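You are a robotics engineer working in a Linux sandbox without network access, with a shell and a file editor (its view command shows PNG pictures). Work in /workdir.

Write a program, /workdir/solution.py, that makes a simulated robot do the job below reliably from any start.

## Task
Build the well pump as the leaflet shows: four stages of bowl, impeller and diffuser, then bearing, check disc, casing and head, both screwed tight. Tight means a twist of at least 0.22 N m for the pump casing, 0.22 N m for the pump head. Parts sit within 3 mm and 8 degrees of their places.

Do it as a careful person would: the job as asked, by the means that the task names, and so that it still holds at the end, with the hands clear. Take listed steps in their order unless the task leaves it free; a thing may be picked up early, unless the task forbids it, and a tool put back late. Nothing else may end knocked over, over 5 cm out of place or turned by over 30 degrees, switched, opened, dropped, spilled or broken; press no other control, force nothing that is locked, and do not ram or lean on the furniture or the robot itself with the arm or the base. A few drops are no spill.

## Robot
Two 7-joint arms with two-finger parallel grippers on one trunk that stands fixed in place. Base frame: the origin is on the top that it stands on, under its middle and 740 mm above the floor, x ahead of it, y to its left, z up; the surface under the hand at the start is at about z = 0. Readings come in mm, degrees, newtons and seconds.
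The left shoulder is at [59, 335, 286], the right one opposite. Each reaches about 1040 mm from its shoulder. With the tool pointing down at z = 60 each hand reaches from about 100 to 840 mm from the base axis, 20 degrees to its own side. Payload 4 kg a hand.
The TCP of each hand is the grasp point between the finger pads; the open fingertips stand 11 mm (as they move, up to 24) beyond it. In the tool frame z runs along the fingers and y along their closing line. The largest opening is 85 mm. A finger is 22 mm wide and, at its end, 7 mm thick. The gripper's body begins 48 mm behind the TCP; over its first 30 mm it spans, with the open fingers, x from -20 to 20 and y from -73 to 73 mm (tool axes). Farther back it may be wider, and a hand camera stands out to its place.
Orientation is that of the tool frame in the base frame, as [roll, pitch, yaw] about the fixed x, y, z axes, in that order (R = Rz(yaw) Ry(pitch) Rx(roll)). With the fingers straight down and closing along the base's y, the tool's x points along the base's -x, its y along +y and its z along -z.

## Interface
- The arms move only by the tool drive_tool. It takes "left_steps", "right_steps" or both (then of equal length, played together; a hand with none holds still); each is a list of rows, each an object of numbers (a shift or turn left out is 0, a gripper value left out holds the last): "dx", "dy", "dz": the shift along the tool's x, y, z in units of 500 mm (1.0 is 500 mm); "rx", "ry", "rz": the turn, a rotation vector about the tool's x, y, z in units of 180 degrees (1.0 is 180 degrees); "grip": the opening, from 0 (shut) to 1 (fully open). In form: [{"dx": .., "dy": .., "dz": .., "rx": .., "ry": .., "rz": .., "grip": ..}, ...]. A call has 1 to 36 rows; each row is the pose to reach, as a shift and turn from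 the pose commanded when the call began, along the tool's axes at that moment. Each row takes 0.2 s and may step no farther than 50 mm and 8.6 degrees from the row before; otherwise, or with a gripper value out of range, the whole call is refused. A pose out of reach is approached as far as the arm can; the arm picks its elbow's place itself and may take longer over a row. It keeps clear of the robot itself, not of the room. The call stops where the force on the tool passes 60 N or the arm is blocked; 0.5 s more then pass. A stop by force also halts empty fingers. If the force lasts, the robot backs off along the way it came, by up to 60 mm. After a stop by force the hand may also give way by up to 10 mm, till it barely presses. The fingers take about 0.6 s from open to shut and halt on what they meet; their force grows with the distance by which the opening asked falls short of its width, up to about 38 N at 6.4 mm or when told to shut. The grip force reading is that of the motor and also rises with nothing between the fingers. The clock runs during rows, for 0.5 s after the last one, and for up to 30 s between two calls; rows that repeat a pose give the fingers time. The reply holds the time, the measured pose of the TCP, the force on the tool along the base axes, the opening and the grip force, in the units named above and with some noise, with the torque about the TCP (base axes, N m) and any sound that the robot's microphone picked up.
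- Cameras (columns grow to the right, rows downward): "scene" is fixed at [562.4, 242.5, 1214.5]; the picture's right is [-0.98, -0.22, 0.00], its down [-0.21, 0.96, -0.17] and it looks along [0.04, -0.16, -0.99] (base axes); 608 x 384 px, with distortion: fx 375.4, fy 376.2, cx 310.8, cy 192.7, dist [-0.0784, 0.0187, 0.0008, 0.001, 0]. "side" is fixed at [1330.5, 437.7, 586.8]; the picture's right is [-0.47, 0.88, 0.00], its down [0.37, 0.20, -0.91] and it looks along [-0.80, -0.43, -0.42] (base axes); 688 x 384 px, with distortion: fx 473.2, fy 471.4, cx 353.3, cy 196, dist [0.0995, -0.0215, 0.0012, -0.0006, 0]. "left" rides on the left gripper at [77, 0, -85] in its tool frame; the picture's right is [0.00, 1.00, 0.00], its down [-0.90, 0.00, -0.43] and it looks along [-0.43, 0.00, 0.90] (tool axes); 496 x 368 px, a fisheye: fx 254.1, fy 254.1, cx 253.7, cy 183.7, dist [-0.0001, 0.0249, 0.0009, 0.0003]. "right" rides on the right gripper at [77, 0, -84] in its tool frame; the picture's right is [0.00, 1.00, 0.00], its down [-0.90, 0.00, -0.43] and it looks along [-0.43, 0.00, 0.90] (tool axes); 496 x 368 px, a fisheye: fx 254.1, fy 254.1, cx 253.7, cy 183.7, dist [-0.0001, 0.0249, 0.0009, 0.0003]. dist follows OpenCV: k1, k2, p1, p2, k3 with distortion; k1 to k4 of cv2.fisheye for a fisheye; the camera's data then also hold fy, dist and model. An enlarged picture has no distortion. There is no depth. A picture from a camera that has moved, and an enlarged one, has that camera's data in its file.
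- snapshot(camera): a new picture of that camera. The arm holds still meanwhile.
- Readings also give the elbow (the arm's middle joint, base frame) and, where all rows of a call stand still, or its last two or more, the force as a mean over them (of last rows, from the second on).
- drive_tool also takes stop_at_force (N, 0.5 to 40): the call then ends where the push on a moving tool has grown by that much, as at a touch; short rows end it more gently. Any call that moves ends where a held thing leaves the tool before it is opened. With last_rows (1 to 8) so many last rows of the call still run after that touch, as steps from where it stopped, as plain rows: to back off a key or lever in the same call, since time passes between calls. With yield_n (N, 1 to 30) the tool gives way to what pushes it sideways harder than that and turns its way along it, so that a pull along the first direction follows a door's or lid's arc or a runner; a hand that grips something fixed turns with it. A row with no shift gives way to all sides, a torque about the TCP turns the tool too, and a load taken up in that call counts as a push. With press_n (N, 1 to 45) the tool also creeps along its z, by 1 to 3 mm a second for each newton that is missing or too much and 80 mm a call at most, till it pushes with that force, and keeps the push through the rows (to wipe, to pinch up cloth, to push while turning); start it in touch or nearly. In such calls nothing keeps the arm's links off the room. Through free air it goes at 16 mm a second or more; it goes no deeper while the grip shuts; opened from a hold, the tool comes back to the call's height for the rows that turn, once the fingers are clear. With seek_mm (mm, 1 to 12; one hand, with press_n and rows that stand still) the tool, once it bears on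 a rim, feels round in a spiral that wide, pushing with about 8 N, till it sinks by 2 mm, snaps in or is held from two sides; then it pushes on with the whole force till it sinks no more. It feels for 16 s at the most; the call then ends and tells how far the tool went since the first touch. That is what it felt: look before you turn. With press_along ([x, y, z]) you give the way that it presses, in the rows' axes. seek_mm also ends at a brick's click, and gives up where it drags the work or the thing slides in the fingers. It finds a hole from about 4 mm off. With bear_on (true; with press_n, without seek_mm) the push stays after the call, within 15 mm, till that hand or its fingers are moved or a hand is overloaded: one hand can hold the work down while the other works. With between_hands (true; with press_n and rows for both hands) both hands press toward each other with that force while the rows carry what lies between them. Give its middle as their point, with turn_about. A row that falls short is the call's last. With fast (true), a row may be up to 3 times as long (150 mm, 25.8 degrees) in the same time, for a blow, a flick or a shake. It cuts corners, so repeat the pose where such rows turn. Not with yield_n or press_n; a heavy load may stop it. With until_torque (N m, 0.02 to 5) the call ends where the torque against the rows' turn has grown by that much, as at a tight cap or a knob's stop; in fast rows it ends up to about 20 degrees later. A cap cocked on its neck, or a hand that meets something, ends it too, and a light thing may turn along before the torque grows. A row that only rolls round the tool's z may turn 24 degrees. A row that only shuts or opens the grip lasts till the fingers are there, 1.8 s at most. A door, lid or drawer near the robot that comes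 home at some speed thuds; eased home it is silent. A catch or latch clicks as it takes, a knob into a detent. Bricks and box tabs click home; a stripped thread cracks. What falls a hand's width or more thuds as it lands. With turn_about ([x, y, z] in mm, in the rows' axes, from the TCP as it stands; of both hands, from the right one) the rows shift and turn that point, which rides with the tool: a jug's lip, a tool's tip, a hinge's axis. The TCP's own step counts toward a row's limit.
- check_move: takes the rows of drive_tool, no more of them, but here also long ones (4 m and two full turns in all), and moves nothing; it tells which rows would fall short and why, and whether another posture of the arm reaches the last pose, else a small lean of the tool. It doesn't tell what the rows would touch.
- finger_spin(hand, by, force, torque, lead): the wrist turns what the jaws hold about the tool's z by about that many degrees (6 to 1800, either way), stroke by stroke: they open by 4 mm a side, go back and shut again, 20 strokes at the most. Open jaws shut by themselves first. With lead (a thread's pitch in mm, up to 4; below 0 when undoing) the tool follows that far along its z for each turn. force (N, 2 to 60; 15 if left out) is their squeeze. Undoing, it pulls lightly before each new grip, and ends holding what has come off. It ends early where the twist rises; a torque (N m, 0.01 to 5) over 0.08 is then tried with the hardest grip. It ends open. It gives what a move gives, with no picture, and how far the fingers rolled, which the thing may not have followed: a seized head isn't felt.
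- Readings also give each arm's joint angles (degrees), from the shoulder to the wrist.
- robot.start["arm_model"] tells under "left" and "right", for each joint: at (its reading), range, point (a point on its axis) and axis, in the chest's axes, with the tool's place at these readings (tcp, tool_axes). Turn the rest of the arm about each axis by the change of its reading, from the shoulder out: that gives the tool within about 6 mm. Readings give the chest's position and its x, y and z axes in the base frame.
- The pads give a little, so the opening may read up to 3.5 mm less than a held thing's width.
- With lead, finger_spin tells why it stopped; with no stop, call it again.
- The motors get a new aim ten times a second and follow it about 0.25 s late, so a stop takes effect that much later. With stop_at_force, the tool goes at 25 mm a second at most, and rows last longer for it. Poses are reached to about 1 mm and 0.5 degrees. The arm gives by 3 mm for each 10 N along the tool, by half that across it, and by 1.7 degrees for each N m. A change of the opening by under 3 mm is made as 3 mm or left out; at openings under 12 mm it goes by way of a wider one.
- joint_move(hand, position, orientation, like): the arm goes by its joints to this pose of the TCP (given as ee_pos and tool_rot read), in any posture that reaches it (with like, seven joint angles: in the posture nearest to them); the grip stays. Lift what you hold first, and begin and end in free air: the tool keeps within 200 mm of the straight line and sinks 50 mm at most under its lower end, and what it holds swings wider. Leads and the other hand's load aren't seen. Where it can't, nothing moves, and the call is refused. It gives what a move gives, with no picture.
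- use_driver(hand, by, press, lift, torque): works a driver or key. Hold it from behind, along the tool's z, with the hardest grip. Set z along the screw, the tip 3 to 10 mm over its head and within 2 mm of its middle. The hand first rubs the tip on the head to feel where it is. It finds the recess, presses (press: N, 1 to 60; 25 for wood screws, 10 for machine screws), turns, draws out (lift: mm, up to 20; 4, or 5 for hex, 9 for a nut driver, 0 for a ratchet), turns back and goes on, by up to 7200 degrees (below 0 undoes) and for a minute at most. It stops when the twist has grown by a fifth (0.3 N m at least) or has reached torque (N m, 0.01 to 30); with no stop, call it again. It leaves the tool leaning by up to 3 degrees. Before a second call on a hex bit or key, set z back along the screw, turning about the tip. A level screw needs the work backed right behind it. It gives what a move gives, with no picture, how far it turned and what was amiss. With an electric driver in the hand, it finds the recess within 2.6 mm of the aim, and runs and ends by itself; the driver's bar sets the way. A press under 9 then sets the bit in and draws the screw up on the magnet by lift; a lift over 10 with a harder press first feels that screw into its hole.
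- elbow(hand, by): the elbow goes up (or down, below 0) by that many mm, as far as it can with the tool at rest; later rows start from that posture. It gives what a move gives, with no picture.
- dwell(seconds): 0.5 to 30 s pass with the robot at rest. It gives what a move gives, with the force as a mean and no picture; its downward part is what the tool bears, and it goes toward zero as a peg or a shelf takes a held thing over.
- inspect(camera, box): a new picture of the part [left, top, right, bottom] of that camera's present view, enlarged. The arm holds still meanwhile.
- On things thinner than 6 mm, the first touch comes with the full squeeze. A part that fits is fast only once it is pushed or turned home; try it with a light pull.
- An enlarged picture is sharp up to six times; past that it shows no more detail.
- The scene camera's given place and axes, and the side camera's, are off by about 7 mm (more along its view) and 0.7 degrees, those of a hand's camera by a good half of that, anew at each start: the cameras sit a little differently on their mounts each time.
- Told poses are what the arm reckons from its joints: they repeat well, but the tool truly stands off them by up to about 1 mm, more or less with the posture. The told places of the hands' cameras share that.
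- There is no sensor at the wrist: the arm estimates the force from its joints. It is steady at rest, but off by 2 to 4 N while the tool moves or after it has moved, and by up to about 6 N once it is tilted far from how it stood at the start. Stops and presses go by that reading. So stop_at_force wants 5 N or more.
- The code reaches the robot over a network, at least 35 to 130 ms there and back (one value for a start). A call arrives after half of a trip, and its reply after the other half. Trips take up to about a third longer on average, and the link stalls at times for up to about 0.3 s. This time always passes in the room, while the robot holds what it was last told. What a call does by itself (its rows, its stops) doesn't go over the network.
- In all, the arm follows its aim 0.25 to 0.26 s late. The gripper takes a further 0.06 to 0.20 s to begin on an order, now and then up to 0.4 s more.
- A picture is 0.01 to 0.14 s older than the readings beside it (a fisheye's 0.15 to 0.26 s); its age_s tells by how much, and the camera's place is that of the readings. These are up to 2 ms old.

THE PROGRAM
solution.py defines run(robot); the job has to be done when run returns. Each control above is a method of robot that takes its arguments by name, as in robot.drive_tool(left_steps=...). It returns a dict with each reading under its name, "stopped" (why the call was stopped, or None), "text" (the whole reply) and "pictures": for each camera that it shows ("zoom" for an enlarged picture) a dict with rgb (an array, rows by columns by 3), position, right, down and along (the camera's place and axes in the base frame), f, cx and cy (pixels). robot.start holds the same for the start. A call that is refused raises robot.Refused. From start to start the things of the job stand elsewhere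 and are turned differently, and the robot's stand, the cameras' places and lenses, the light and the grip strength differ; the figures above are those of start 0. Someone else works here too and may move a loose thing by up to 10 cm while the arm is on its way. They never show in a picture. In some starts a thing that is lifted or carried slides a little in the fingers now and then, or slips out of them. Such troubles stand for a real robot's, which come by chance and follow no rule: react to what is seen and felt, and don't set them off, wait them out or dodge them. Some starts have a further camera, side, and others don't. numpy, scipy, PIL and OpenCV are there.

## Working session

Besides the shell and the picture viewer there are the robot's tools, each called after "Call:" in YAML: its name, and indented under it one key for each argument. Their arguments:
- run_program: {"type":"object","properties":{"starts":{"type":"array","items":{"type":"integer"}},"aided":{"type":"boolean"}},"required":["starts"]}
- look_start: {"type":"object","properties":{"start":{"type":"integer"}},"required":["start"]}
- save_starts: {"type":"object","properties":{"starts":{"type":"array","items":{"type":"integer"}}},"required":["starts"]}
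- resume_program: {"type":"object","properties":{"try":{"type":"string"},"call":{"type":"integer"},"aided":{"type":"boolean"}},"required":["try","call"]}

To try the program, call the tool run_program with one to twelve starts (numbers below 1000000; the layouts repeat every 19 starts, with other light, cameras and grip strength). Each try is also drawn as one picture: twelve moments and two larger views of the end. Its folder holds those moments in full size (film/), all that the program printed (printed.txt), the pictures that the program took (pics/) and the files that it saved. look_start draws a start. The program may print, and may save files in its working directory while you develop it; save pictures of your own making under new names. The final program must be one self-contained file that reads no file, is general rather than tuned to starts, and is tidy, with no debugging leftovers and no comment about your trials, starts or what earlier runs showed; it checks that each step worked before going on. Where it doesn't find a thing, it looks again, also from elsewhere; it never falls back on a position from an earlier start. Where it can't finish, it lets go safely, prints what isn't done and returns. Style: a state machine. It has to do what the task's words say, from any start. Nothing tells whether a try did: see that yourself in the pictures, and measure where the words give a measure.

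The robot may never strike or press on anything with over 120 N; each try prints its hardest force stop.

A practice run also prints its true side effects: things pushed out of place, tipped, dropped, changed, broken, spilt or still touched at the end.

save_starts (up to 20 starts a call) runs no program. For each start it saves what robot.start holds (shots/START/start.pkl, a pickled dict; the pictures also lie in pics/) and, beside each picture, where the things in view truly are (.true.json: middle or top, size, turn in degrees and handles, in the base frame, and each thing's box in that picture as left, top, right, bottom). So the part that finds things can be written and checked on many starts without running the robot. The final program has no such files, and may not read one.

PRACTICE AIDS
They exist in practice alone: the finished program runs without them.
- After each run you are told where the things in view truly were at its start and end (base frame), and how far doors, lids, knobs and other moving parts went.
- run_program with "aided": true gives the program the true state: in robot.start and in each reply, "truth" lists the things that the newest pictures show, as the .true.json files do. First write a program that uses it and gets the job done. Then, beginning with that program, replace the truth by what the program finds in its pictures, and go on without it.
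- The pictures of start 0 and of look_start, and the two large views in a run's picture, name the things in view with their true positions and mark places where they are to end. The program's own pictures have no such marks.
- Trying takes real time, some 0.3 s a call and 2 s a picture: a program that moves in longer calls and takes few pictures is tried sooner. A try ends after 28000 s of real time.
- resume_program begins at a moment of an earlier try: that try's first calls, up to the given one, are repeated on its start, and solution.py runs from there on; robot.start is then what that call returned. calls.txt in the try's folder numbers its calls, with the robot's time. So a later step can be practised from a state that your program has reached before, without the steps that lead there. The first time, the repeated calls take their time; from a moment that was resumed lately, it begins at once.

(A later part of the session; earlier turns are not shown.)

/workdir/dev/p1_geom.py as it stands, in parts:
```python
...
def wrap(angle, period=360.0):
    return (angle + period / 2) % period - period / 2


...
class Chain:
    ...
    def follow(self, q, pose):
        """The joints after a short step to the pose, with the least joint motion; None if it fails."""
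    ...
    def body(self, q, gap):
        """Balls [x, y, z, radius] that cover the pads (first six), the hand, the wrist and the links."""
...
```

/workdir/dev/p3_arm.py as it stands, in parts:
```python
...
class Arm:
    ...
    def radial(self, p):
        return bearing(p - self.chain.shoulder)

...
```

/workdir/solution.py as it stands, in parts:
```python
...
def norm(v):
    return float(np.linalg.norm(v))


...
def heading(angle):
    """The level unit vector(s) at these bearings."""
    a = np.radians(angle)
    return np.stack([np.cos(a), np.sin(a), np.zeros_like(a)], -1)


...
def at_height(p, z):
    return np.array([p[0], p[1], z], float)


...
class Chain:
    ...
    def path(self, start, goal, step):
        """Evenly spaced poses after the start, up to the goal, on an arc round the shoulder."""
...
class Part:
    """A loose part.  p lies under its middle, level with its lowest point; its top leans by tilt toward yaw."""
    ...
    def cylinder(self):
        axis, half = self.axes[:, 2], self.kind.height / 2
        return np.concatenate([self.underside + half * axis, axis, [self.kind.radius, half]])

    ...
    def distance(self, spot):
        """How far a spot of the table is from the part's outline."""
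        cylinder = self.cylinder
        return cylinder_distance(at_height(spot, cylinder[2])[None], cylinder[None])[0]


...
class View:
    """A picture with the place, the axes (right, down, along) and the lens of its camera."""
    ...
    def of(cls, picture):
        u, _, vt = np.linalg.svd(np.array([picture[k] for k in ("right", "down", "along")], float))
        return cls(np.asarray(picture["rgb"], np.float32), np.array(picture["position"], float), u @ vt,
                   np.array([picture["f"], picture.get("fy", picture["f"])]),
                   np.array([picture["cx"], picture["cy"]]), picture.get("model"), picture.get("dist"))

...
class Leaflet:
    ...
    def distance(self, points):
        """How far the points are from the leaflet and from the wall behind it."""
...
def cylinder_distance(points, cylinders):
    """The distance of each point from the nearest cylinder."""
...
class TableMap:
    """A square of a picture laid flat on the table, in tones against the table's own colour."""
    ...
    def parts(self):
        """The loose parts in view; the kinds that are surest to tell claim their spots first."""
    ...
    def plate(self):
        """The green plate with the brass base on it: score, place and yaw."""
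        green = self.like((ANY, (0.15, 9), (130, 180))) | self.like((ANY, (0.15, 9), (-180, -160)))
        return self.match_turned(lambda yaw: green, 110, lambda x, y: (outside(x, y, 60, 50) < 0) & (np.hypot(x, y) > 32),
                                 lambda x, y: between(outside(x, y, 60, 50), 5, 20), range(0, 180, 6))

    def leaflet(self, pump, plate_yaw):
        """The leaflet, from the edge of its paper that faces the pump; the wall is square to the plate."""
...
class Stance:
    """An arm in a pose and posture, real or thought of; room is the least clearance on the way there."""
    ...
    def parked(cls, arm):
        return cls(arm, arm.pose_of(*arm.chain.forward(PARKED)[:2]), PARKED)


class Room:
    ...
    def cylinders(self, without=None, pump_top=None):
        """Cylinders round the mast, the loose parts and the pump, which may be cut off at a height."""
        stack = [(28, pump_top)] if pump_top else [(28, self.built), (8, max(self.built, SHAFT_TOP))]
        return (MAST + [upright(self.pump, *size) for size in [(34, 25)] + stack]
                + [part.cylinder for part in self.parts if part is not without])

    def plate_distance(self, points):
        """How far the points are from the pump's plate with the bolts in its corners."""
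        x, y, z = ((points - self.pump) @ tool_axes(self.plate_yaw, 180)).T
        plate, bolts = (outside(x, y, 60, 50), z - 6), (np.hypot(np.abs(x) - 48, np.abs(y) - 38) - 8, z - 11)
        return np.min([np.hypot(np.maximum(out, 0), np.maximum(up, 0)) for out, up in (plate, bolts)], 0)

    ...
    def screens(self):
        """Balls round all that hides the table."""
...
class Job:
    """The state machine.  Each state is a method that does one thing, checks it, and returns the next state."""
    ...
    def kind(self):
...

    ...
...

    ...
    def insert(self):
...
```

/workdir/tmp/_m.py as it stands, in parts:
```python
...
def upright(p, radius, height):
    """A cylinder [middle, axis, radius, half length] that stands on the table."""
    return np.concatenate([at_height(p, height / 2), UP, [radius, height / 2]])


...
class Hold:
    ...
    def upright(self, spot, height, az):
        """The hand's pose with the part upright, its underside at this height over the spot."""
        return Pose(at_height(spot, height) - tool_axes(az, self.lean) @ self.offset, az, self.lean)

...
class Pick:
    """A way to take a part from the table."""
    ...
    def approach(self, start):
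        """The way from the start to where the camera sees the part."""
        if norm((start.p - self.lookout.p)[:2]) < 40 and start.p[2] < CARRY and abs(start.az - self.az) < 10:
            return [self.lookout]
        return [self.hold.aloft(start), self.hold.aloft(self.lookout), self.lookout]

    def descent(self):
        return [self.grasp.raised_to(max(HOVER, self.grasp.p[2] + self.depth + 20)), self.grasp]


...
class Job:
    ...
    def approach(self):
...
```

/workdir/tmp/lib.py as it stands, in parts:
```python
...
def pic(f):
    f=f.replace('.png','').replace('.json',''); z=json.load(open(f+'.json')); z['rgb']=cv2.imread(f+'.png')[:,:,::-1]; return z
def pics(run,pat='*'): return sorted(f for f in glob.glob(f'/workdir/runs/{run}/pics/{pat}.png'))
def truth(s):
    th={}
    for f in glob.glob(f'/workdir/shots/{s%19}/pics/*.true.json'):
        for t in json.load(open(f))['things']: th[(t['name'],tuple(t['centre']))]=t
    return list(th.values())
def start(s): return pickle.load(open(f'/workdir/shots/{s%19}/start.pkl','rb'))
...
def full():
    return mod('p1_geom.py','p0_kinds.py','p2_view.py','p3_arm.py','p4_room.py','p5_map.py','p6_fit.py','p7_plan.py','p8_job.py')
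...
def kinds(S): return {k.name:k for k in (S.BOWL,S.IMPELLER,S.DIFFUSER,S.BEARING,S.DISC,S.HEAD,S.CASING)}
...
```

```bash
sub('p7_plan.py','''    if hold.lean < 27 and hold.upright''','''    if not hold.docks or hold.lean < 27 and hold.upright''','hold.upright(room.pump, CARRY, az), hold.kind.width)','hold.upright(room.pump, CARRY, az), hold.width)')
cut('p7_plan.py','def plan_pick(',None,'''def grasps(part, upper_end):
    """The ways to grasp the part, the best first: the hold, the tool's lean, and its az unless any will do."""
    kind = part.kind
    if kind is CASING and part.tilt:
        ends = [az for az in (part.yaw, part.yaw + 180) if upper_end is None or abs(wrap(az - upper_end)) < 90]
        return [(Hold.on(kind, lean), lean - 90, ends) for lean in (60, 70, 80, 90, 105, 120)]
    if not part.is_fallen:
        return [(Hold.on(kind, lean), lean, None) for lean in ((60, 70, 80) if kind is CASING else (30, 38, 46, 15, 0, -10))]
    if not part.tilt:
        return [(Hold.across(kind, 0, lean), lean, None) for lean in (30, 40, 15, 50)]
    options = [(Hold.across(kind, -np.sign(lean) * part.tilt, lean), lean,
                None if part.tilt == 180 else [part.yaw + 180 * (lean > 0)]) for lean in (58, -30, 46, -20, 66, -40)]
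    return [option for option in options if option[0].lay_leans]


def plan_pick(room, stances, parts, onward, upper_end=None):
    """The handiest way to take one of the parts after which onward(stance, hold) finds a way on."""
    picks = []
    for stance, part in product(stances, parts):
        shoulder, radial, failures = stance.arm.chain.shoulder, stance.arm.radial(part.p), room.failures_at(part)
        awkward = (3 * stances.index(stance) + abs(norm((part.p - shoulder)[:2]) - 480) / 100
                   + 20 * max(0.6 - part.score, 0) + (12 if room.leaflet and room.leaflet.distance(shoulder) < 250 else 0))
        for rank, (hold, lean, azs) in enumerate(grasps(part, upper_end)):
            for turned in np.arange(-165, 166, 15) if azs is None else wrap(np.array(azs) - radial):
                tried = sum(6 if abs(radial + turned - az) < 20 else 3 for az in failures)
                picks.append((awkward + tried + abs(turned) / 30 + 2 * rank,
                              stance, Pick(stance.arm, part, hold, radial + turned, lean)))

    def option(stance, pick):
        route = ([(pose, 85) for pose in pick.approach(stance.pose)] + [(pose, pick.hold.opening) for pose in pick.descent()]
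                 + [(pick.hold.aloft(pick.grasp), pick.hold.width)])
        lifted = room.rehearse(stance, route, pick.part)
        return lifted and onward(lifted, pick.hold)[0], pick

    return first_good(option(stance, pick) for _, stance, pick in sorted(picks, key=lambda pick: pick[0]))


def plan_put_down(room, stance, hold, seat=None):
    """The pose in which to set the held part down, and the part as it will lie.

    With a seat, the spot is one from which the part can be taken on to that seat, either way up.
    """
    arm, kind, places = stance.arm, hold.kind, []
    spots = [room.pump + radius * heading(angle + radius) for radius in (150, 200, 250) for angle in range(0, 360, 30)]
    for spot, (rank, lean) in product(spots, enumerate(hold.lay_leans)):
        tilt = hold.lean - lean
        for turned in (-90, 90, -60, 60, -120, 120) if kind is CASING else (0, -45, 45, -90, 90):
            az = arm.radial(spot) + turned
            part = Part(kind, spot, az + 180 * (tilt < 0), 90 * (abs(tilt) > 60), 1.0)
            if room.is_free(part):
                places.append((abs(norm((spot - arm.chain.shoulder)[:2]) - 450) + norm(spot - stance.pose.p) / 4
                               + 2 * abs(abs(turned) - (90 if kind is CASING else 0)) + 100 * rank,
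                               hold.on_table(spot, az, lean), part))

    def onward(stance, hold):
        return plan_dock(room, stance, hold, seat) if hold.docks else (stance, None)

    def option(down, part):
        after = room.rehearse(stance, [(hold.aloft(down), hold.width), (down, hold.opening), (hold.aloft(down), hold.opening)])
        for end in () if seat is None else (part.yaw, part.yaw + 180) if kind is CASING else (None,):
            again = after and plan_pick(room, [after], [part], onward, end)[0]
            after = again and replace(after, room=again.room)
        return after, (down, part)

    return first_good((option(*place[1:]) for place in sorted(places, key=lambda place: place[0])), tries=4)
''')
sub('p3_arm.py','''    def look(self''','''    def lookout(self, part, az):
        """The pose for a close look at a part, however it lies."""
        if part.kind is CASING:
            return self.over(part.p, 320, az, 20)
        return self.over(part.p, 250, az, 30)

    def look(self''')
E
cat > dev/p8_job.py <<'E'
# ---------------------------------------------------------------- the job

@dataclass(frozen=True)
class Step:
    """A step of the leaflet: to put a part on with its underside at the seat's height, or to screw it down."""
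    kind: Kind
    seat: float
    screw: bool = False

    def __str__(self):
        return f"{'screw down' if self.screw else 'put on'} the {self.kind.name}"


STEPS = [Step(kind, seat + 25 * stage) for stage in range(4) for kind, seat in ((BOWL, 63), (IMPELLER, 66), (DIFFUSER, 74))]
STEPS += [Step(BEARING, 163), Step(DISC, 175), Step(CASING, 61), Step(CASING, 61, True), Step(HEAD, 189), Step(HEAD, 189, True)]
PITCH, THREAD = 2.0, 6.0   # of both screw joints: the advance in one turn, and in all
TIGHT = 0.35               # N m, well over the 0.22 that is asked for
MOST_SETBACKS = 8          # in one step


class Job:
    """The state machine.  Each state is a method that does one thing, checks it, and returns the next state."""

    def __init__(self, robot):
        self.robot = robot
        self.arms = [Arm(robot, side) for side in ("left", "right")]
        self.room = Room(self.arms)
        self.steps = list(STEPS)
        self.arm, self.pick, self.hold = self.arms[0], None, None
        self.scene_shift = np.zeros(3)
        self.upper_end, self.upside_down = None, False   # of the casing: its bearing on the table; in the hand
        self.lost_at, self.lookouts = None, None
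        self.setbacks = self.looks = 0

    def run(self):
        state = self.find_pump
        while state:
            try:
                if self.hold and not self.is_holding and state not in (self.recover, self.give_up):
                    raise Trouble("the part is no longer in the hand")
                state = state()
            except (Trouble, self.robot.Refused, ValueError) as trouble:
                print(f"Setback in the step to {self.steps[0]} ({state.__name__}): {trouble}")
                self.setbacks += 1
                state = self.recover if self.setbacks < MOST_SETBACKS else self.give_up

    @property
    def kind(self):
        return self.steps[0].kind

    @property
    def seat(self):
        return self.steps[0].seat

    @property
    def is_holding(self):
        return self.hold is not None and abs(self.arm.gap - self.hold.width) < 4

    @property
    def height(self):
        """The height of the held part's underside."""
        return self.hold.frame(self.arm)[0][2]

    @property
    def other_arm(self):
        return next(arm for arm in self.arms if arm is not self.arm)

    def use(self, arm):
        """Makes this the working arm; the other one keeps out of its way."""
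        if arm is not self.arm:
            self.arm.park()
            self.arm = arm

    def go_if_clear(self, pose, gap=85):
        """Takes the empty hand over the top to the pose if the way is clear; tells whether it did."""
        level = max(pose.p[2], self.arm.pose.p[2], 270)
        route = [self.arm.pose.raised_to(level), pose.raised_to(level), pose]
        if not self.room.rehearse(Stance.now(self.arm), [(goal, gap) for goal in route]):
            return False
        self.arm.move(*route, gap=gap, rest=3)
        return True

    def reach(self, spot, pose_at, gap=85):
        """Takes either hand to pose_at(az) for some az that it can manage at the spot; tells whether it did."""
        for arm in (self.arm, self.arm, self.other_arm):
            self.use(arm)
            if any(self.go_if_clear(pose_at(arm.radial(spot) + turned), gap) for turned in (0, 30, -30, 60, -60, 100, -100)):
                arm.settle()
                return True
            arm.park()
        return False

    def look_round(self, missing=None):
        view = self.arm.look()
        self.room.notice(view, view.p, min(view.p[2], 450), missing)

    def scene(self, box=None):
        picture = (self.robot.inspect(camera="scene", box=box)["pictures"]["zoom"] if box
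                   else self.robot.snapshot(camera="scene")["pictures"]["scene"])
        view = View.of(picture)
        return replace(view, p=view.p + self.scene_shift)

    # ------------------------------------------------------------ getting to know the table

    def find_pump(self):
        for arm in self.arms:
            arm.park()
        for look in (self.scene, *(arm.look for arm in self.arms)):
            table = TableMap(look(), (450, 0), 660, self.room.screens(), cell=4.0)
            score, pump, yaw = table.plate()
            if score > 0.45:
                score, leaflet = table.leaflet(pump, yaw)
                self.room.pump, self.room.leaflet = at_height(pump, 0), leaflet if score > 0.35 else None
                return self.calibrate
        raise Trouble("the base is not to be seen")

    def calibrate(self):
        """Each hand's camera measures the base, and with it its own place on the hand."""
        room = self.room
        for arm in reversed(self.arms):
            if arm.pump is not None:
                continue
            self.use(arm)
            views, score, way = [], 0, np.sign(arm.chain.shoulder[1])
            for turned in (20, 70, -50, -20, 45, -75):
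                az = arm.radial(room.pump) + way * (turned + 7 * self.setbacks)
                if len(views) < 3 and self.go_if_clear(arm.over(room.pump, 360, az, 35)):
                    if score < 0.4:
                        wide = arm.look()
                        score, pump, yaw = TableMap(wide, wide.p, 160, []).plate()
                    views += [arm.look(pump, 95)] if score >= 0.4 else []
            if len(views) < 2:
                raise Trouble("the base was not seen from enough sides")
            mount, pump, yaw, share = calibrate(views, pump, yaw)
            if share < 0.55:
                raise Trouble("the base does not look as it should")
            arm.mount, arm.pump, arm.shaft_yaw = mount, pump, yaw
            self.scene_shift = self.scene_shift + pump - room.pump
            if room.leaflet:
                room.leaflet.foot += pump - room.pump
            room.pump, room.plate_yaw = pump, yaw
        return self.survey

    def survey(self):
        """Lists the loose parts from the scene camera and both hands' cameras."""
        for arm in self.arms:
            arm.park()
        whole = self.scene()
        for middle in product((200, 700), (-400, 0, 400), (0,)):
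            corners = whole.project(middle + grid(999, 300 * X, 300 * Y))
            low, high = (np.clip(end, 0, whole.size - 1) for end in (corners.min(0), corners.max(0)))
            if (high - low).min() > 40:
                self.room.notice(self.scene([int(v) for v in (*low, *high)]), middle, 320)
        for arm in (self.other_arm, self.arm):
            self.use(arm)
            self.look_round()
        return self.choose if self.lost_at is None else self.look_for_lost

    def look_for_lost(self):
        """Looks where a part left the hand."""
        spot, self.lost_at = self.lost_at, None
        if self.reach(spot, lambda az: self.arm.over(spot, 420, az, 30)):
            self.look_round()
            if len(self.candidates()) < sum(step.kind is self.kind and not step.screw for step in self.steps):
                self.look_round(self.kind)
        return self.probe if norm((spot - self.room.pump)[:2]) < 60 else self.choose

    def search(self):
        """Looks at the next stretch of the table for a part of the wanted kind, or a trace of one."""
        if self.lookouts is None:
            rings = [(380, angle) for angle in range(-90, 91, 36)] + [(680, angle) for angle in range(66, -67, -22)]
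            self.lookouts = [(arm, arm.chain.shoulder + radius * heading(angle + 9 * self.setbacks))
                             for arm in (self.arm, self.other_arm) for radius, angle in rings]
        while self.lookouts:
            arm, spot = self.lookouts.pop(0)
            self.use(arm)
            if self.go_if_clear(arm.over(spot, 420, arm.radial(spot), 30)):
                self.look_round(self.kind)
                return self.choose
        self.lost_at = self.room.pump
        raise Trouble("no such part is to be seen")

    # ------------------------------------------------------------ taking a part

    def candidates(self):
        return [part for part in self.room.parts if part.kind is self.kind and len(self.room.failures_at(part)) < 3]

    def plan(self, parts, onward, seat=None):
        """Finds a way to take one of the parts and go on with it; tells whether there is one."""
        stances = [Stance.now(self.arm), Stance.parked(self.other_arm)]
        _, self.pick = plan_pick(self.room, stances, parts, lambda *held: onward(self.room, *held, seat), self.upper_end)
        return self.pick is not None

    def choose(self):
        """Settles what to take next: a part for the pump, else one to set straight, else one that is in the way."""
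        parts = self.candidates()
        if not parts:
            return self.search
        ready = [part for part in parts if not part.is_fallen]
        if self.plan(ready, plan_dock, self.seat):
            return self.approach
        if not all(part.measured for part in parts):
            return self.look_closer
        if ready and not self.arm.is_parked:
            self.arm.park()
            return self.choose
        if self.plan(parts, plan_put_down, self.seat):
            return self.approach
        if not self.arm.is_parked:
            self.arm.park()
            return self.choose
        for margin in (15, 45, 90):
            if self.plan([other for other in self.room.parts if other not in parts and not self.room.failures_at(other)
                          and any(part.distance(other.p) < other.kind.radius + margin for part in parts)], plan_put_down):
                return self.approach
        self.room.parts = [part for part in self.room.parts if part not in parts]
        raise Trouble("there is no room to take it")

    def examine(self, part):
        """Measures the part and its neighbours from where the hand hovers; returns it as it now lies, or None."""
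        room, arm, kind = self.room, self.arm, part.kind
        self.looks += 1
        if self.looks > 16:
            raise Trouble("no such part could be taken")
        self.look_round()
        part = min((new for new in room.parts if new.kind is kind and norm(new.p - part.p) < 40),
                   key=lambda new: norm(new.p - part.p), default=None)
        if part is None:
            return None
        found = fit_posture(arm.look(at_height(part.p, kind.radius / 2), 100 if kind is CASING else kind.radius + 26), part)
        room.parts.remove(part)
        if found.score < 0.58:
            room.failures += [(part.p, arm.pose.az)] * (1 if part.score > 0.4 else 3)
            return None
        room.parts.append(found)
        return found

    def look_closer(self):
        part = max((part for part in self.candidates() if not part.measured), key=lambda part: part.score)
        if self.reach(part.p, lambda az: self.arm.lookout(part, az)):
            self.examine(part)
        else:
            self.room.failures += [(part.p, 0.0)] * 3
        return self.choose

    def approach(self):
        """Hovers over the chosen part and sees whether it can be taken as planned."""
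        pick = self.pick
        self.use(pick.arm)
        self.arm.move(*pick.approach(self.arm.pose), gap=85, rest=3)
        self.arm.settle()
        part = self.examine(pick.part)
        if part is None or norm(part.p - pick.part.p) > 25 or part.is_fallen != pick.part.is_fallen:
            return self.choose
        alike = part.axes[:, 2] @ pick.part.axes[:, 2]
        if (abs(alike) if part.kind is CASING else alike) < 0.9:
            return self.choose
        self.pick = replace(pick, part=part, az=pick.az + (wrap(part.yaw - pick.az, 180) if part.tilt % 180 else 0))
        route = [(pose, pick.hold.opening) for pose in self.pick.descent()]
        return self.grasp if self.room.rehearse(Stance.now(self.arm), route, part) else self.choose

    def grasp(self):
        arm, pick = self.arm, self.pick
        self.room.failures.append((pick.part.p, pick.az))
        arm.move(pick.descent()[0], pick.grasp.shifted(pick.depth * UP), gap=pick.hold.opening, rest=2)
        if arm.feel(-pick.depth * UP, 10, 5.0):
            raise Trouble("the fingers met something on their way down")
        arm.settle()
        arm.grip(0)
        if abs(arm.gap - pick.hold.width) > 3.5:
            raise Trouble(f"the fingers shut to {arm.gap:.0f} mm")
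        self.hold, self.upside_down = pick.hold, False
        self.room.parts.remove(pick.part)
        self.room.failures.pop()
        arm.move(self.hold.aloft(arm.pose))
        return self.carry if self.hold.kind is self.kind else self.put_down

    # ------------------------------------------------------------ putting it on

    def gauge(self):
        """Measures how the part sits in the hand; tells whether the picture was clear."""
        arm, kind = self.arm, self.kind
        p, axes = self.hold.frame(arm)
        view = arm.look(p + axes[:, 2] * kind.circles[0][1], kind.radius + 10)
        shifts = grid(0.7, 6 * axes[:, 0], 0.7 * axes[:, 1], 6 * axes[:, 2])
        p, axes, share = fit_round(view, kind, p, axes, shifts, (3, 1, 3, 0.05, 0.05), kind.width)
        if share < 0.4:
            return False
        twist = bore_twist(view, p, axes) if kind is IMPELLER else 0.0
        self.hold = replace(self.hold, offset=arm.axes.T @ (p - arm.p), twist=twist)
        return True

    def carry(self):
        """Brings the part over the shaft, upright and turned to fit."""
        arm = self.arm
        for _ in range(2 if self.kind is IMPELLER else 1):
            _, az = plan_dock(self.room, Stance.now(arm), self.hold, self.seat)
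            if az is None:
                return self.put_down
            arm.move(self.hold.upright(arm.pump, CARRY, az), rest=3)
            if not self.gauge():
                return self.put_down
        return self.insert

    def lower(self, to, force, step):
        """Lowers the part until its underside is at this height; tells whether it met something first."""
        return self.arm.feel(min(to - self.height, -0.5) * UP, force, step)

    def insert(self):
        """Threads the part onto the shaft and lowers it to its seat; after a setback it aims a little aside."""
        arm, hold, az = self.arm, self.hold, self.arm.pose.az
        if self.kind is IMPELLER:
            az += wrap(arm.shaft_yaw - hold.twist - az, 60)
        aim = arm.pump + (0.7 * heading(135.0 * self.setbacks) if self.setbacks > 1 else 0)
        arm.move(hold.upright(aim, max(SHAFT_TOP, self.room.built) + 6, az))
        arm.settle()
        if self.kind is IMPELLER:
            self.lower(SHAFT_TOP - 4, 12, 1.5)
            return self.push_home
        if not self.lower(self.seat + 6, 12, 5.0):
            self.lower(self.seat - 10, 10, 1.0)
        if self.height > self.seat + 4.5:
            raise Trouble(f"it sticks {self.height - self.seat:.0f} mm over its seat")
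        return self.check

    def push_home(self):
        """Pushes the impeller down the shaft, on which it is a close fit.

        A leaning hand gives way backward under the push, which would cant the impeller; so it aims a little ahead.
        """
        arm, seat = self.arm, self.seat
        ahead = 1.7 * np.sin(np.radians(2 * arm.pose.lean)) * heading(arm.pose.az)
        if self.height > seat + 12 and arm.feel(ahead - 9 * UP, 32, 1.5) and self.height > SHAFT_TOP - 6:
            raise Trouble("it does not go onto the shaft")
        for _ in range(4):
            if self.height < seat + 8 or not self.lower(seat + 3, 45 - max(arm.force[2], 5), 4.0):
                self.lower(seat - 14, float(np.clip(36 - arm.force[2], 8, 36)), 1.0)
            if self.height < seat + 1.5:
                return self.check
            arm.move(arm.pose.shifted(3 * UP + 0.4 * ahead))
        raise Trouble(f"it sticks {self.height - seat:.0f} mm over its seat")

    def measure(self, low, high):
        """The height of the part on the pump, looked for between these heights; None if it is not in the middle."""
        arm, kind = self.arm, self.kind
        p = at_height(arm.pump, (low + high) / 2)
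        view = arm.look(p + kind.circles[0][1] * UP, kind.radius + 12)
        shifts = grid(0.7, 3 * X, 3 * Y, (high - low) / 2 * UP)
        p, _, share = fit_round(view, kind, p, turn(arm.pose.az * UP), shifts, (2, 2, 20, 0.05, 0.05), arm.gap)
        return p[2] if share > 0.3 and norm((p - arm.pump)[:2]) < 2.8 else None

    def check(self):
        """Lets go and sees whether the part rests on its seat."""
        arm = self.arm
        arm.grip(self.hold.opening)
        height = self.measure(self.height - 5, self.height + 5)
        if height is None or height > self.seat + 2.3:
            arm.grip(0)
            raise Trouble("it does not rest on its seat")
        if self.kind is CASING and height < self.seat - THREAD / 2:
            arm.grip(0)
            self.upside_down = True
            self.lift()
            return self.put_down
        arm.move(self.hold.aloft(arm.pose).shifted(25 * UP))
        self.hold = None
        self.room.built = max(self.room.built, self.seat + self.kind.height)
        return self.advance

    def tighten(self):
        """Screws the part down from above until the twist rises, and sees that it has gone home."""
        if not self.reach(self.room.pump, lambda az: Pose(at_height(self.arm.pump, 280), az, 0.0), 76):
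            raise Trouble("no hand can get over the pump")
        arm, rolled, stopped = self.arm, 0.0, None
        if arm.feel((self.seat + (131 if self.kind is CASING else 29) - 280) * UP, 10, 5.0):
            raise Trouble("the fingers met something on their way down")
        for _ in range(3):
            if not stopped:
                reply = arm.spin(by=1440, force=25, lead=PITCH, torque=TIGHT)
                rolled, stopped = rolled + reply["fingers rolled"], reply["stopped"]
        if not stopped or "twist" not in stopped:
            raise Trouble(stopped or "the thread does not take")
        arm.grip(85)
        height = self.measure(self.seat - 12, self.seat + 3)
        if rolled < 720 if height is None else height > self.seat - THREAD + 2.8:
            arm.spin(by=-rolled - 90, force=40)
            raise Trouble("it is cocked on its thread")
        arm.move(arm.pose.raised_to(290))
        return self.advance

    def advance(self):
        self.steps.pop(0)
        self.setbacks, self.looks, self.lookouts = 0, 0, None
        if not self.steps:
            return self.finish
        return self.tighten if self.steps[0].screw else self.choose

    def finish(self):
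        self.park()
        print("The pump is built and screwed tight.")

    # ------------------------------------------------------------ when something goes wrong

    def lift(self):
        """Raises the held part clear of the pump, by feel while it is on the shaft."""
        if self.hold.docks and self.height < SHAFT_TOP + 20:
            self.arm.feel((SHAFT_TOP + 20 - self.height) * UP, 40, 5.0)
        self.arm.move(self.hold.aloft(self.arm.pose))

    def put_down(self):
        """Sets the held part on a free spot, upright or nearer to it, to be taken afresh."""
        arm, hold, stance = self.arm, self.hold, Stance.now(self.arm)
        place = hold.kind is self.kind and plan_put_down(self.room, stance, hold, self.seat)[1]
        place = place or plan_put_down(self.room, stance, hold)[1]
        if not place:
            raise Trouble("there is no free spot for it")
        down, part = place
        arm.move(hold.aloft(down), down.shifted(60 * UP))
        self.room.parts.append(part)
        if arm.feel(-50 * UP, 10, 5.0):
            raise Trouble("the spot is not free")
        arm.feel(-18 * UP, 7, 1.0)
        arm.grip(hold.opening)
        if hold.kind is CASING and (self.upside_down or self.upper_end is not None):
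            self.upper_end = part.yaw + 180 * self.upside_down
        self.hold = None
        arm.move(hold.aloft(down))
        return self.choose

    def probe(self):
        """Feels for a lost part on the pump, and takes hold of it if it is there."""
        hold = Hold.on(self.kind, 70 if self.kind is CASING else 30)
        _, az = plan_dock(self.room, Stance.now(self.arm), hold, self.seat)
        if az is None or not self.go_if_clear(hold.upright(self.arm.pump, CARRY + 10, az), hold.opening):
            return self.choose
        arm = self.arm
        arm.settle()
        if arm.feel((self.seat - CARRY - 7) * UP, 8, 4.0):
            arm.move(arm.pose.shifted(2 * UP))
        arm.grip(0)
        if abs(arm.gap - hold.width) > 3:
            arm.grip(hold.opening)
            arm.move(hold.aloft(arm.pose))
            return self.choose
        self.hold, self.upside_down = hold, False
        if self.kind is IMPELLER:
            return self.push_home
        self.lift()
        return self.carry

    def recover(self):
        """Takes stock after a setback."""
        arm = self.arm
        arm.read(self.robot.dwell(seconds=2))
        self.looks, self.lookouts = 0, None
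        if self.is_holding:
            self.lift()
            return self.carry if self.hold.kind is self.kind and self.setbacks % 3 and not self.upside_down else self.put_down
        if self.hold:
            self.lost_at, self.hold, self.upper_end = at_height(arm.p, 0), None, None
        if self.room.pump is None:
            return self.find_pump
        if any(arm.pump is None for arm in self.arms):
            return self.calibrate
        arm.grip(max(arm.gap + 8, 28))
        if self.setbacks % 3 == 0:
            self.room.failures.clear()
        if self.steps[0].screw:
            arm.park()
            return self.tighten
        return self.survey

    def park(self):
        for arm in (self.arm, self.other_arm):
            with suppress(Trouble, self.robot.Refused):
                arm.park()

    def give_up(self):
        """Sets down what is held, takes the hands away and tells what is left to do."""
        with suppress(Trouble, self.robot.Refused):
            if self.is_holding:
                self.lift()
                self.put_down()
        with suppress(Trouble, self.robot.Refused):
            if self.is_holding:
                self.arm.feel(-self.arm.p[2] * UP, 8, 3.0)
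            self.arm.grip(self.arm.gap + 12)
        self.park()
        print("Not done: " + "; ".join(map(str, self.steps)) + ".")


def run(robot):
    Job(robot).run()
E
python3 - <<'E'
import sys; sys.path.insert(0,'/workdir/tmp')
from ed import *
sub('p3_arm.py','''    @property
    def is_parked''','''    def spin(self, **options):
        reply = self.read(self.robot.finger_spin(hand=self.side, **options))
        self.adopt()
        return reply

    @property
    def is_parked''')
sub('dbg.py',"16 - len(self.steps)","18 - len(self.steps)","regrip take_off turn_over","look_closer look_for_lost probe push_home",
"f'az {k.az:.0f} lean {k.hold.lean} cpu","k.part.kind.name, f'az {k.az:.0f} lean {k.lean} up {k.hold.lean:.0f} cpu",
"    _log('   fit', tag,","    if tag == 'fit_posture': return r\n    _log('   fit', tag,")
cut('dbg.py','_fl = fit_lying_casing','_send = Arm.send','''_fp = fit_posture
def fit_posture(view, part):
    r = _fp(view, part); _log('   posture', part.kind.name, part.p, '->', r.p, f'yaw {r.yaw:.0f} tilt {r.tilt:.0f} score {r.score:.2f}', _near(part.kind.name, r.p))
    _keep('posture', view, kind=part.kind.name, p0=part.p, yaw0=part.yaw, out=(r.p, r.yaw, r.tilt, r.score)); return r
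''')
cut('dbg.py','def _n2(','Room.notice = _n2','''def _n2(self, view, middle, reach, missing=None):
    old = list(self.parts); _notice(self, view, middle, reach, missing)
    _log('   traces' if missing else '   seen', [(p.kind.name[:4], int(p.p[0]), int(p.p[1]), round(float(p.score), 2)) for p in self.parts if p not in old and (not missing or p.kind is missing)])
    _keep('notice', view, middle=middle, reach=reach, balls=self.screens(), leaflet=self.leaflet and (self.leaflet.foot, self.leaflet.back, self.leaflet.wall))
''')
E
cd /workdir && ./mk.sh dev/dbg.py && cat tmp/t18.py | head -40; python3 -m pyflakes solution.py 2>&1 | head
```

```text
1689 solution.py
from lib import *
import time
S=mod('p1_geom.py','p0_kinds.py','p2_view.py','p3_arm.py','p4_room.py','p5_map.py','p6_fit.py','p7_plan.py')
STEPS=[(k,b+25*i) for i in range(4) for k,b in((S.BOWL,63),(S.IMPELLER,67),(S.DIFFUSER,74))]+[(S.BEARING,163),(S.DISC,175),(S.CASING,61),(S.HEAD,189)]
K=[S.BOWL,S.IMPELLER,S.DIFFUSER,S.BEARING,S.DISC,S.CASING,S.HEAD]
class R: pass
def setup(s):
    run=f'017_start{s}' if s<10 else f'018_start{s}'; r=R(); r.start=start(s); arms=[S.Arm(r,k) for k in('left','right')]
    for a in arms: st=S.Stance.parked(a); a.q,a.pose=st.q,st.pose; a.shaft_yaw=90
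    room=S.Room(arms); v=S.View.of(pic(pics(run,'*scene')[-1])); M=S.TableMap(v,[450,0],660,room.screens(),cell=4.); _,p,y=M.plate(); room.leaflet=M.leaflet(p,y)[1]
    P=np.array([(485,5,0),(345,-65,0),(345,-15,0),(295,-15,0),(345,35,0),(345,135,0),(295,-65,0)],float); room.pump=P[np.linalg.norm(P-p,axis=1).argmin()]; room.leaflet.foot+=room.pump-S.at_height(p,0)
    room.parts=[S.Part(next(k for k in K if k.name in u['name']),S.at_height(u['centre'],0),u['yaw'],1) for u in truth(s)]
    return arms,room
if __name__=='__main__':
  for s in map(int,sys.argv[1:]):
    arms,room=setup(s); cur=S.Stance.parked(arms[0]); out=[]; t0=time.time()
    for kind,seat in STEPS:
        other=S.Stance.parked(next(a for a in arms if a is not cur.arm)); parts=[p for p in room.parts if p.kind is kind]
        on=lambda st,h:S.plan_dock(room,st,h,seat)
        st,pick=S.plan_pick(room,[cur,other],parts,on)
        if not st:
            st2,pk=S.plan_pick(room,[cur,other],parts,lambda st,h:S.plan_put_down(room,st,h,seat)); out.append(f'(relay:{st2 and round(st2.room)}:{pk and pk.hold.lean})')
        elif kind is S.CASING:
            room.parts.remove(pick.part); up=room.rehearse(st,[(pick.hold.aloft(st.pose),56)],pump_top=10); s3,pt=S.plan_put_down(room,S.replace(up,room=99),pick.hold,seat); out.append(f'(flip:{s3 and round(s3.room)}:{pick.hold.lean})'); room.parts.append(pick.part)
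        if not st: out.append(f'NONE:{kind.name}{parts[0].p[:2]}'); room.parts.remove(parts[0]); continue
        out.append(f'{pick.arm.side[0]}{pick.az-pick.arm.radial(pick.part.p):.0f}/{pick.hold.lean}/{st.pose.az-pick.arm.radial(room.pump):.0f}'+(f'({st.room:.0f})' if st.room<7 else '')); room.parts.remove(pick.part); room.built=seat+kind.height
        up=pick.hold.aloft(st.pose); cur=room.rehearse(st,[(up,70)],pump_top=10) or S.Stance.parked(pick.arm); cur=S.replace(cur,room=np.inf)
    print(s,*out,round(time.time()-t0),'s')
python3.13: No module named pyflakes
```

```bash
cd /workdir && wc -l dev/p*.py dev/dbg.py | tr '\n' ' '; grep -E "^\s*(def|class) " solution.py | sed 's/(.*//' | sort | uniq -d; cat > tmp/w9.py <<'E'
import sys,time; sys.path.insert(0,'tmp')
from lib import *
S=full(); K=list(kinds(S).values())
class R: pass
def setup(s):
    run=f'017_start{s}' if s<10 else f'018_start{s}'; r=R(); r.start=start(s); j=S.Job(r); arms,room=j.arms,j.room
    for a in arms: st=S.Stance.parked(a); a.q,a.pose=st.q,st.pose; a.shaft_yaw=90
    v=S.View.of(pic(pics(run,'*scene')[-1])); M=S.TableMap(v,[450,0],660,room.screens(),cell=4.); _,p,y=M.plate(); room.leaflet=M.leaflet(p,y)[1]
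    P=np.array([(485,5,0),(345,-65,0),(345,-15,0),(295,-15,0),(345,35,0),(345,135,0),(295,-65,0)],float); room.pump=P[np.linalg.norm(P-p,axis=1).argmin()]; room.leaflet.foot+=room.pump-S.at_height(p,0); room.plate_yaw=y
    room.parts=[S.Part(k,S.at_height(u['centre'],0),u['yaw']+90*(k is S.CASING),90*(k is S.CASING),1,True) for u in truth(s) for k in K if k.name in u['name']]
    return j
if __name__=='__main__':
  rng=np.random.default_rng(int(sys.argv[1])); T={'bowl':[180,180,90],'diffuser':[180,90],'bearing':[180],'impeller':[127],'check disc':[114],'head':[111],'casing':[90,90,0]}
  for n in range(int(sys.argv[2])):
    s=rng.integers(19); j=setup(s); room=j.room; i=rng.choice([0,1,2,3,4,5,6,7,8,9,10,11,12,13,14,14,14,16]); 
    for st in S.STEPS[:i+1]:
        if not st.screw: room.parts.remove(min((p for p in room.parts if p.kind is st.kind),key=lambda p:S.norm(p.p-room.pump)))
    j.steps=S.STEPS[i:]; room.built=max(63,*(st.seat+st.kind.height for st in S.STEPS[:i])) if i else 63; k=j.kind
    while True:
        part=S.Part(k,room.pump+rng.uniform(60,260)*S.heading(rng.uniform(0,360)),rng.uniform(0,360),rng.choice(T[k.name]),1,True)
        pts=part.cylinder[:3]+np.linspace(-1,1,5)[:,None]*part.cylinder[3:6]*max(k.height/2-k.radius,0)
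        if S.cylinder_distance(pts,np.array(room.cylinders())).min()>k.radius and room.leaflet.distance(pts).min()>30: break
    if room.plate_distance(part.p[None])[0]<k.radius*0.6: part.p[2]=6
    room.parts.append(part); t0=time.time()
    how='dock' if not part.is_fallen and j.plan([part],S.plan_dock,j.seat) else 'down' if j.plan([part],S.plan_put_down,j.seat) else 'NONE'
    if how=='NONE' or time.time()-t0>8: print(s,i,k.name,part.p-room.pump,round(part.yaw),part.tilt,how,j.pick and j.pick.lean,'near',round(min([part.distance(o.p)-o.kind.radius for o in room.parts if o is not part]+[999])),f'{time.time()-t0:.0f}s',flush=True)
    else: print(how[:2]+str(j.pick.lean),end=' ')
E
(timeout 500 python3 tmp/w9.py 1 40 > tmp/o1.txt 2>&1 &) ; timeout 500 python3 tmp/w9.py 2 40 > tmp/o2.txt 2>&1; sleep 20; cat tmp/o1.txt; echo; cat tmp/o2.txt
```

```text
   76 dev/p0_kinds.py   157 dev/p1_geom.py    53 dev/p2_view.py   134 dev/p3_arm.py    37 dev/p4_room.py   158 dev/p5_map.py   209 dev/p6_fit.py   286 dev/p7_plan.py   493 dev/p8_job.py    70 dev/dbg.py  1673 total     def __init__
    def approach
    def axes
    def distance
    def frame
    def grasp
    def height
    def lookout
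    def option
    def park
def calibrate
def fit_posture
def fit_round
def run
8 9 bowl [154.3 196.8   0. ] 342 180 down -30 near 231 10s
do15 1 0 bowl [-204.7  -50.     0. ] 119 180 down 46 near 35 13s
14 2 diffuser [100.3 112.4   0. ] 145 180 down 58 near 1 14s
do58 9 2 diffuser [ -39.8 -249.2    0. ] 195 90 NONE None near 67 0s
17 4 impeller [ 90.5 -17.3   0. ] 186 127 NONE None near 70 0s
5 2 diffuser [  30.8 -182.1    0. ] 221 90 NONE None near 81 0s
17 7 impeller [-160.3   41.9    0. ] 22 127 down -20 near 67 22s
0 8 diffuser [-192.3 -127.1    0. ] 94 90 down 58 near 65 23s
do-30 2 9 bowl [  45.4 -191.3    0. ] 69 90 down 58 near 85 18s
do60 do60 do58 4 12 bearing [215.3 -50.    0. ] 54 180 down 58 near 264 18s
12 0 bowl [-211.3  111.5    0. ] 212 180 down 46 near 82 45s

15 4 impeller [-11.1  70.2   6. ] 237 127 NONE None near 32 0s
5 10 impeller [-82.1  37.    0. ] 241 127 NONE None near 150 0s
17 7 impeller [182.7 -37.9   0. ] 246 127 NONE None near 87 0s
7 7 impeller [-55.3  80.3   0. ] 184 127 NONE None near 182 0s
do-30 8 10 impeller [64.5 49.7  0. ] 73 127 NONE None near 165 0s
13 8 diffuser [ 114.4 -159.1    0. ] 232 90 NONE None near 22 0s
8 7 impeller [-136.   -90.5    0. ] 310 127 NONE None near 120 0s
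4 7 impeller [-180.1 -156.2    0. ] 299 127 NONE None near 24 0s
do58 4 4 impeller [-20.1 -64.7   6. ] 164 127 NONE None near 51 0s
1 4 impeller [-170.4  150.     0. ] 351 127 down 58 near 141 11s
do-30 do46 do60 11 11 diffuser [148.5 -61.7   0. ] 270 180 down -30 near 21 20s
do-10 do58 do-10 9 16 head [-62.1 135.6   0. ] 18 111 down -20 near 999 24s
14 7 impeller [-131.8  -19.6    0. ] 2 127 NONE None near 88 0s
16 2 diffuser [-94.9  37.2   0. ] 109 180 down 58 near 118 32s
do58 12 3 bowl [  22.3 -171.2    0. ] 23 90 NONE None near 23 0s
3 1 impeller [ 159.1 -110.6    0. ] 312 127 down -30 near 70 9s
8 4 impeller [ 69.8 -10.3   0. ] 221 127 NONE None near 32 0s
15 16 head [-80.5 -76.4   0. ] 139 111 NONE None near 999 0s
1 9 bowl [  99.1 -197.4    0. ] 197 180 NONE None near 7 4s
do-30 do0 do58 do-30 do58 11 9 bowl [-70.1  57.5   0. ] 205 180 NONE None near 149 4s
do60 3 4 impeller [-40.7 138.7   0. ] 234 127 NONE None near 74 0s
1 16 head [-90.1 -10.2   0. ] 244 111 NONE None near 999 0s
do58 2 4 impeller [ 35.  -64.2   6. ] 347 127 NONE None near 96 0s
3 13 check disc [ -25.  -111.3    0. ] 85 114 NONE None near 89 0s
```

```bash
cd /workdir && cat > tmp/w10.py <<'E'
import sys; sys.path.insert(0,'tmp')
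from w9 import *
def why(room,stance,route,without=None):
    arm,start,q=stance.arm,stance.pose,stance.q; other=next(a for a in room.arms if a is not arm).chain
    cyl=np.array(room.cylinders(without)+[S.upright(other.shoulder,55,340)]); col=S.upright(arm.chain.shoulder,60,340)[None]; oa=other.body(S.PARKED,85)
    for n,(goal,gap) in enumerate(route):
        for pose in arm.chain.path(start,goal,30.):
            b,q=q,arm.chain.follow(q,pose)
            if q is None: return f'{n}:ik'
            B=arm.chain.body(q,gap); m,r=B[:,:3],B[:,3]
            sp=dict(cyl=S.cylinder_distance(m,cyl)-r,table=np.r_[[9]*6,(m[:,2]-r)[6:]+3],plate=room.plate_distance(m)-r,col=S.cylinder_distance(m[:24],col)-r[:24],lim=np.minimum(q-arm.chain.range[:,0],arm.chain.range[:,1]-q)-2,elbow=[q[3]-14],jump=10-abs(q-b)/6,oth=(np.linalg.norm(m[:,None]-oa[:,:3],axis=2)-oa[:,3]).min(1)-r-20,leaf=room.leaflet.distance(m)-r-12)
            for k,v in sp.items():
                if min(v)<0: return f'{n}:{k}{np.argmin(v)}({min(v):.0f})'
        start=goal
    return 'ok'
if __name__=='__main__':
  for s,k,d,yaw,tilt in ((9,S.DIFFUSER,(-40,-249),195,90),(5,S.DIFFUSER,(31,-182),221,90),(17,S.IMPELLER,(183,-38),246,127),(8,S.IMPELLER,(-136,-90),310,127),(1,S.HEAD,(-90,-10),244,111),(3,S.DISC,(-25,-111),85,114),(11,S.BOWL,(-70,57),0,180)):
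    j=setup(s); room=j.room; part=S.Part(k,room.pump+np.array([*d,0]),yaw,tilt,1,True); room.parts=[part]; print(k.name,d,yaw)
    for arm in j.arms:
        st=S.Stance.parked(arm); rad=arm.radial(part.p); out=[]
        for hold,lean,azs in S.grasps(part,None):
            az=rad+S.wrap((azs or [rad])[0]-rad); pk=S.Pick(arm,part,hold,az,lean)
            out.append(f'{lean}/{az-rad:.0f}:'+why(room,st,[(p,85) for p in pk.approach(st.pose)]+[(p,hold.opening) for p in pk.descent()],part))
        print('  ',arm.side[0],round(S.norm((part.p-arm.chain.shoulder)[:2])),*out)
E
python3 tmp/w10.py
```

```text
diffuser (-40, -249) 195
   l 597 58/81:1:oth14(-23) -30/-99:3:oth20(-15) 46/81:1:oth14(-23) -20/-99:3:oth20(-11) 66/81:1:oth14(-23) -40/-99:3:oth21(-18)
   r 271 58/-10:2:lim3(-0) -30/170:3:lim3(-5) 46/-10:2:lim3(-0) -20/170:3:lim3(-3) 66/-10:2:lim3(-0) -40/170:3:lim3(-6)
diffuser (31, -182) 221
   l 658 58/102:1:oth21(-10) -30/-78:3:oth21(-19) 46/102:1:oth21(-10) -20/-78:3:oth21(-13) 66/102:1:oth21(-10) -40/-78:3:oth21(-23)
   r 327 58/26:2:lim3(-1) -30/-154:3:lim3(-5) 46/26:2:lim3(-1) -20/-154:4:lim3(-1) 66/26:2:lim3(-1) -40/-154:3:lim3(-6)
impeller (183, -38) 246
   l 708 58/97:1:elbow0(-10) -30/-83:1:ik 46/97:1:elbow0(-10) -20/-83:1:ik 66/97:1:elbow0(-10) -40/-83:1:ik
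   r 677 58/40:3:leaf26(-14) -30/-140:1:lim5(-6) 46/40:4:leaf26(-1) -20/-140:1:lim5(-6) 66/40:3:leaf26(-21) -40/-140:1:lim5(-6)
impeller (-136, -90) 310
   l 413 58/-161:2:lim6(-0) -30/19:ok 46/-161:2:lim6(-0) -20/19:ok 66/-161:2:lim6(-0) -40/19:ok
   r 313 58/68:3:lim6(-2) -30/-112:1:cyl23(-8) 46/68:4:lim6(-3) -20/-112:1:cyl23(-8) 66/68:3:lim6(-2) -40/-112:1:cyl23(-8)
head (-90, -10) 244
   l 449 58/128:1:cyl25(-4) -30/-52:2:cyl7(-2) 46/128:1:cyl25(-4) -20/-52:2:cyl7(-2) 66/128:1:cyl25(-4) -40/-52:2:cyl7(-2)
   r 321 58/11:2:lim3(-1) -30/-169:1:cyl26(-18) 46/11:2:lim3(-1) -20/-169:1:cyl26(-18) 66/11:2:lim3(-1) -40/-169:1:cyl26(-18)
check disc (-25, -111) 85
   l 482 58/-38:3:cyl17(-3) -30/142:1:lim5(-2) 46/-38:3:cyl17(-7) -20/142:1:lim5(-2) 66/-38:3:cyl17(-2) -40/142:1:lim5(-2)
   r 364 58/-139:1:cyl26(-7) -30/41:3:cyl16(-13) 46/-139:1:cyl26(-7) -20/41:3:cyl16(-10) 66/-139:1:cyl26(-7) -40/41:3:cyl16(-14)
bowl (-70, 57) 0
   l 332 58/0:2:lim3(-3) -30/0:2:lim3(-3) 46/0:2:lim3(-3) -20/0:2:lim3(-3) 66/0:2:lim3(-3) -40/0:2:lim3(-3)
   r 407 58/0:3:lim3(-7) -30/0:3:oth21(-6) 46/0:3:lim3(-8) -20/0:4:plate0(-6) 66/0:3:lim3(-7) -40/0:3:oth21(-13)
```

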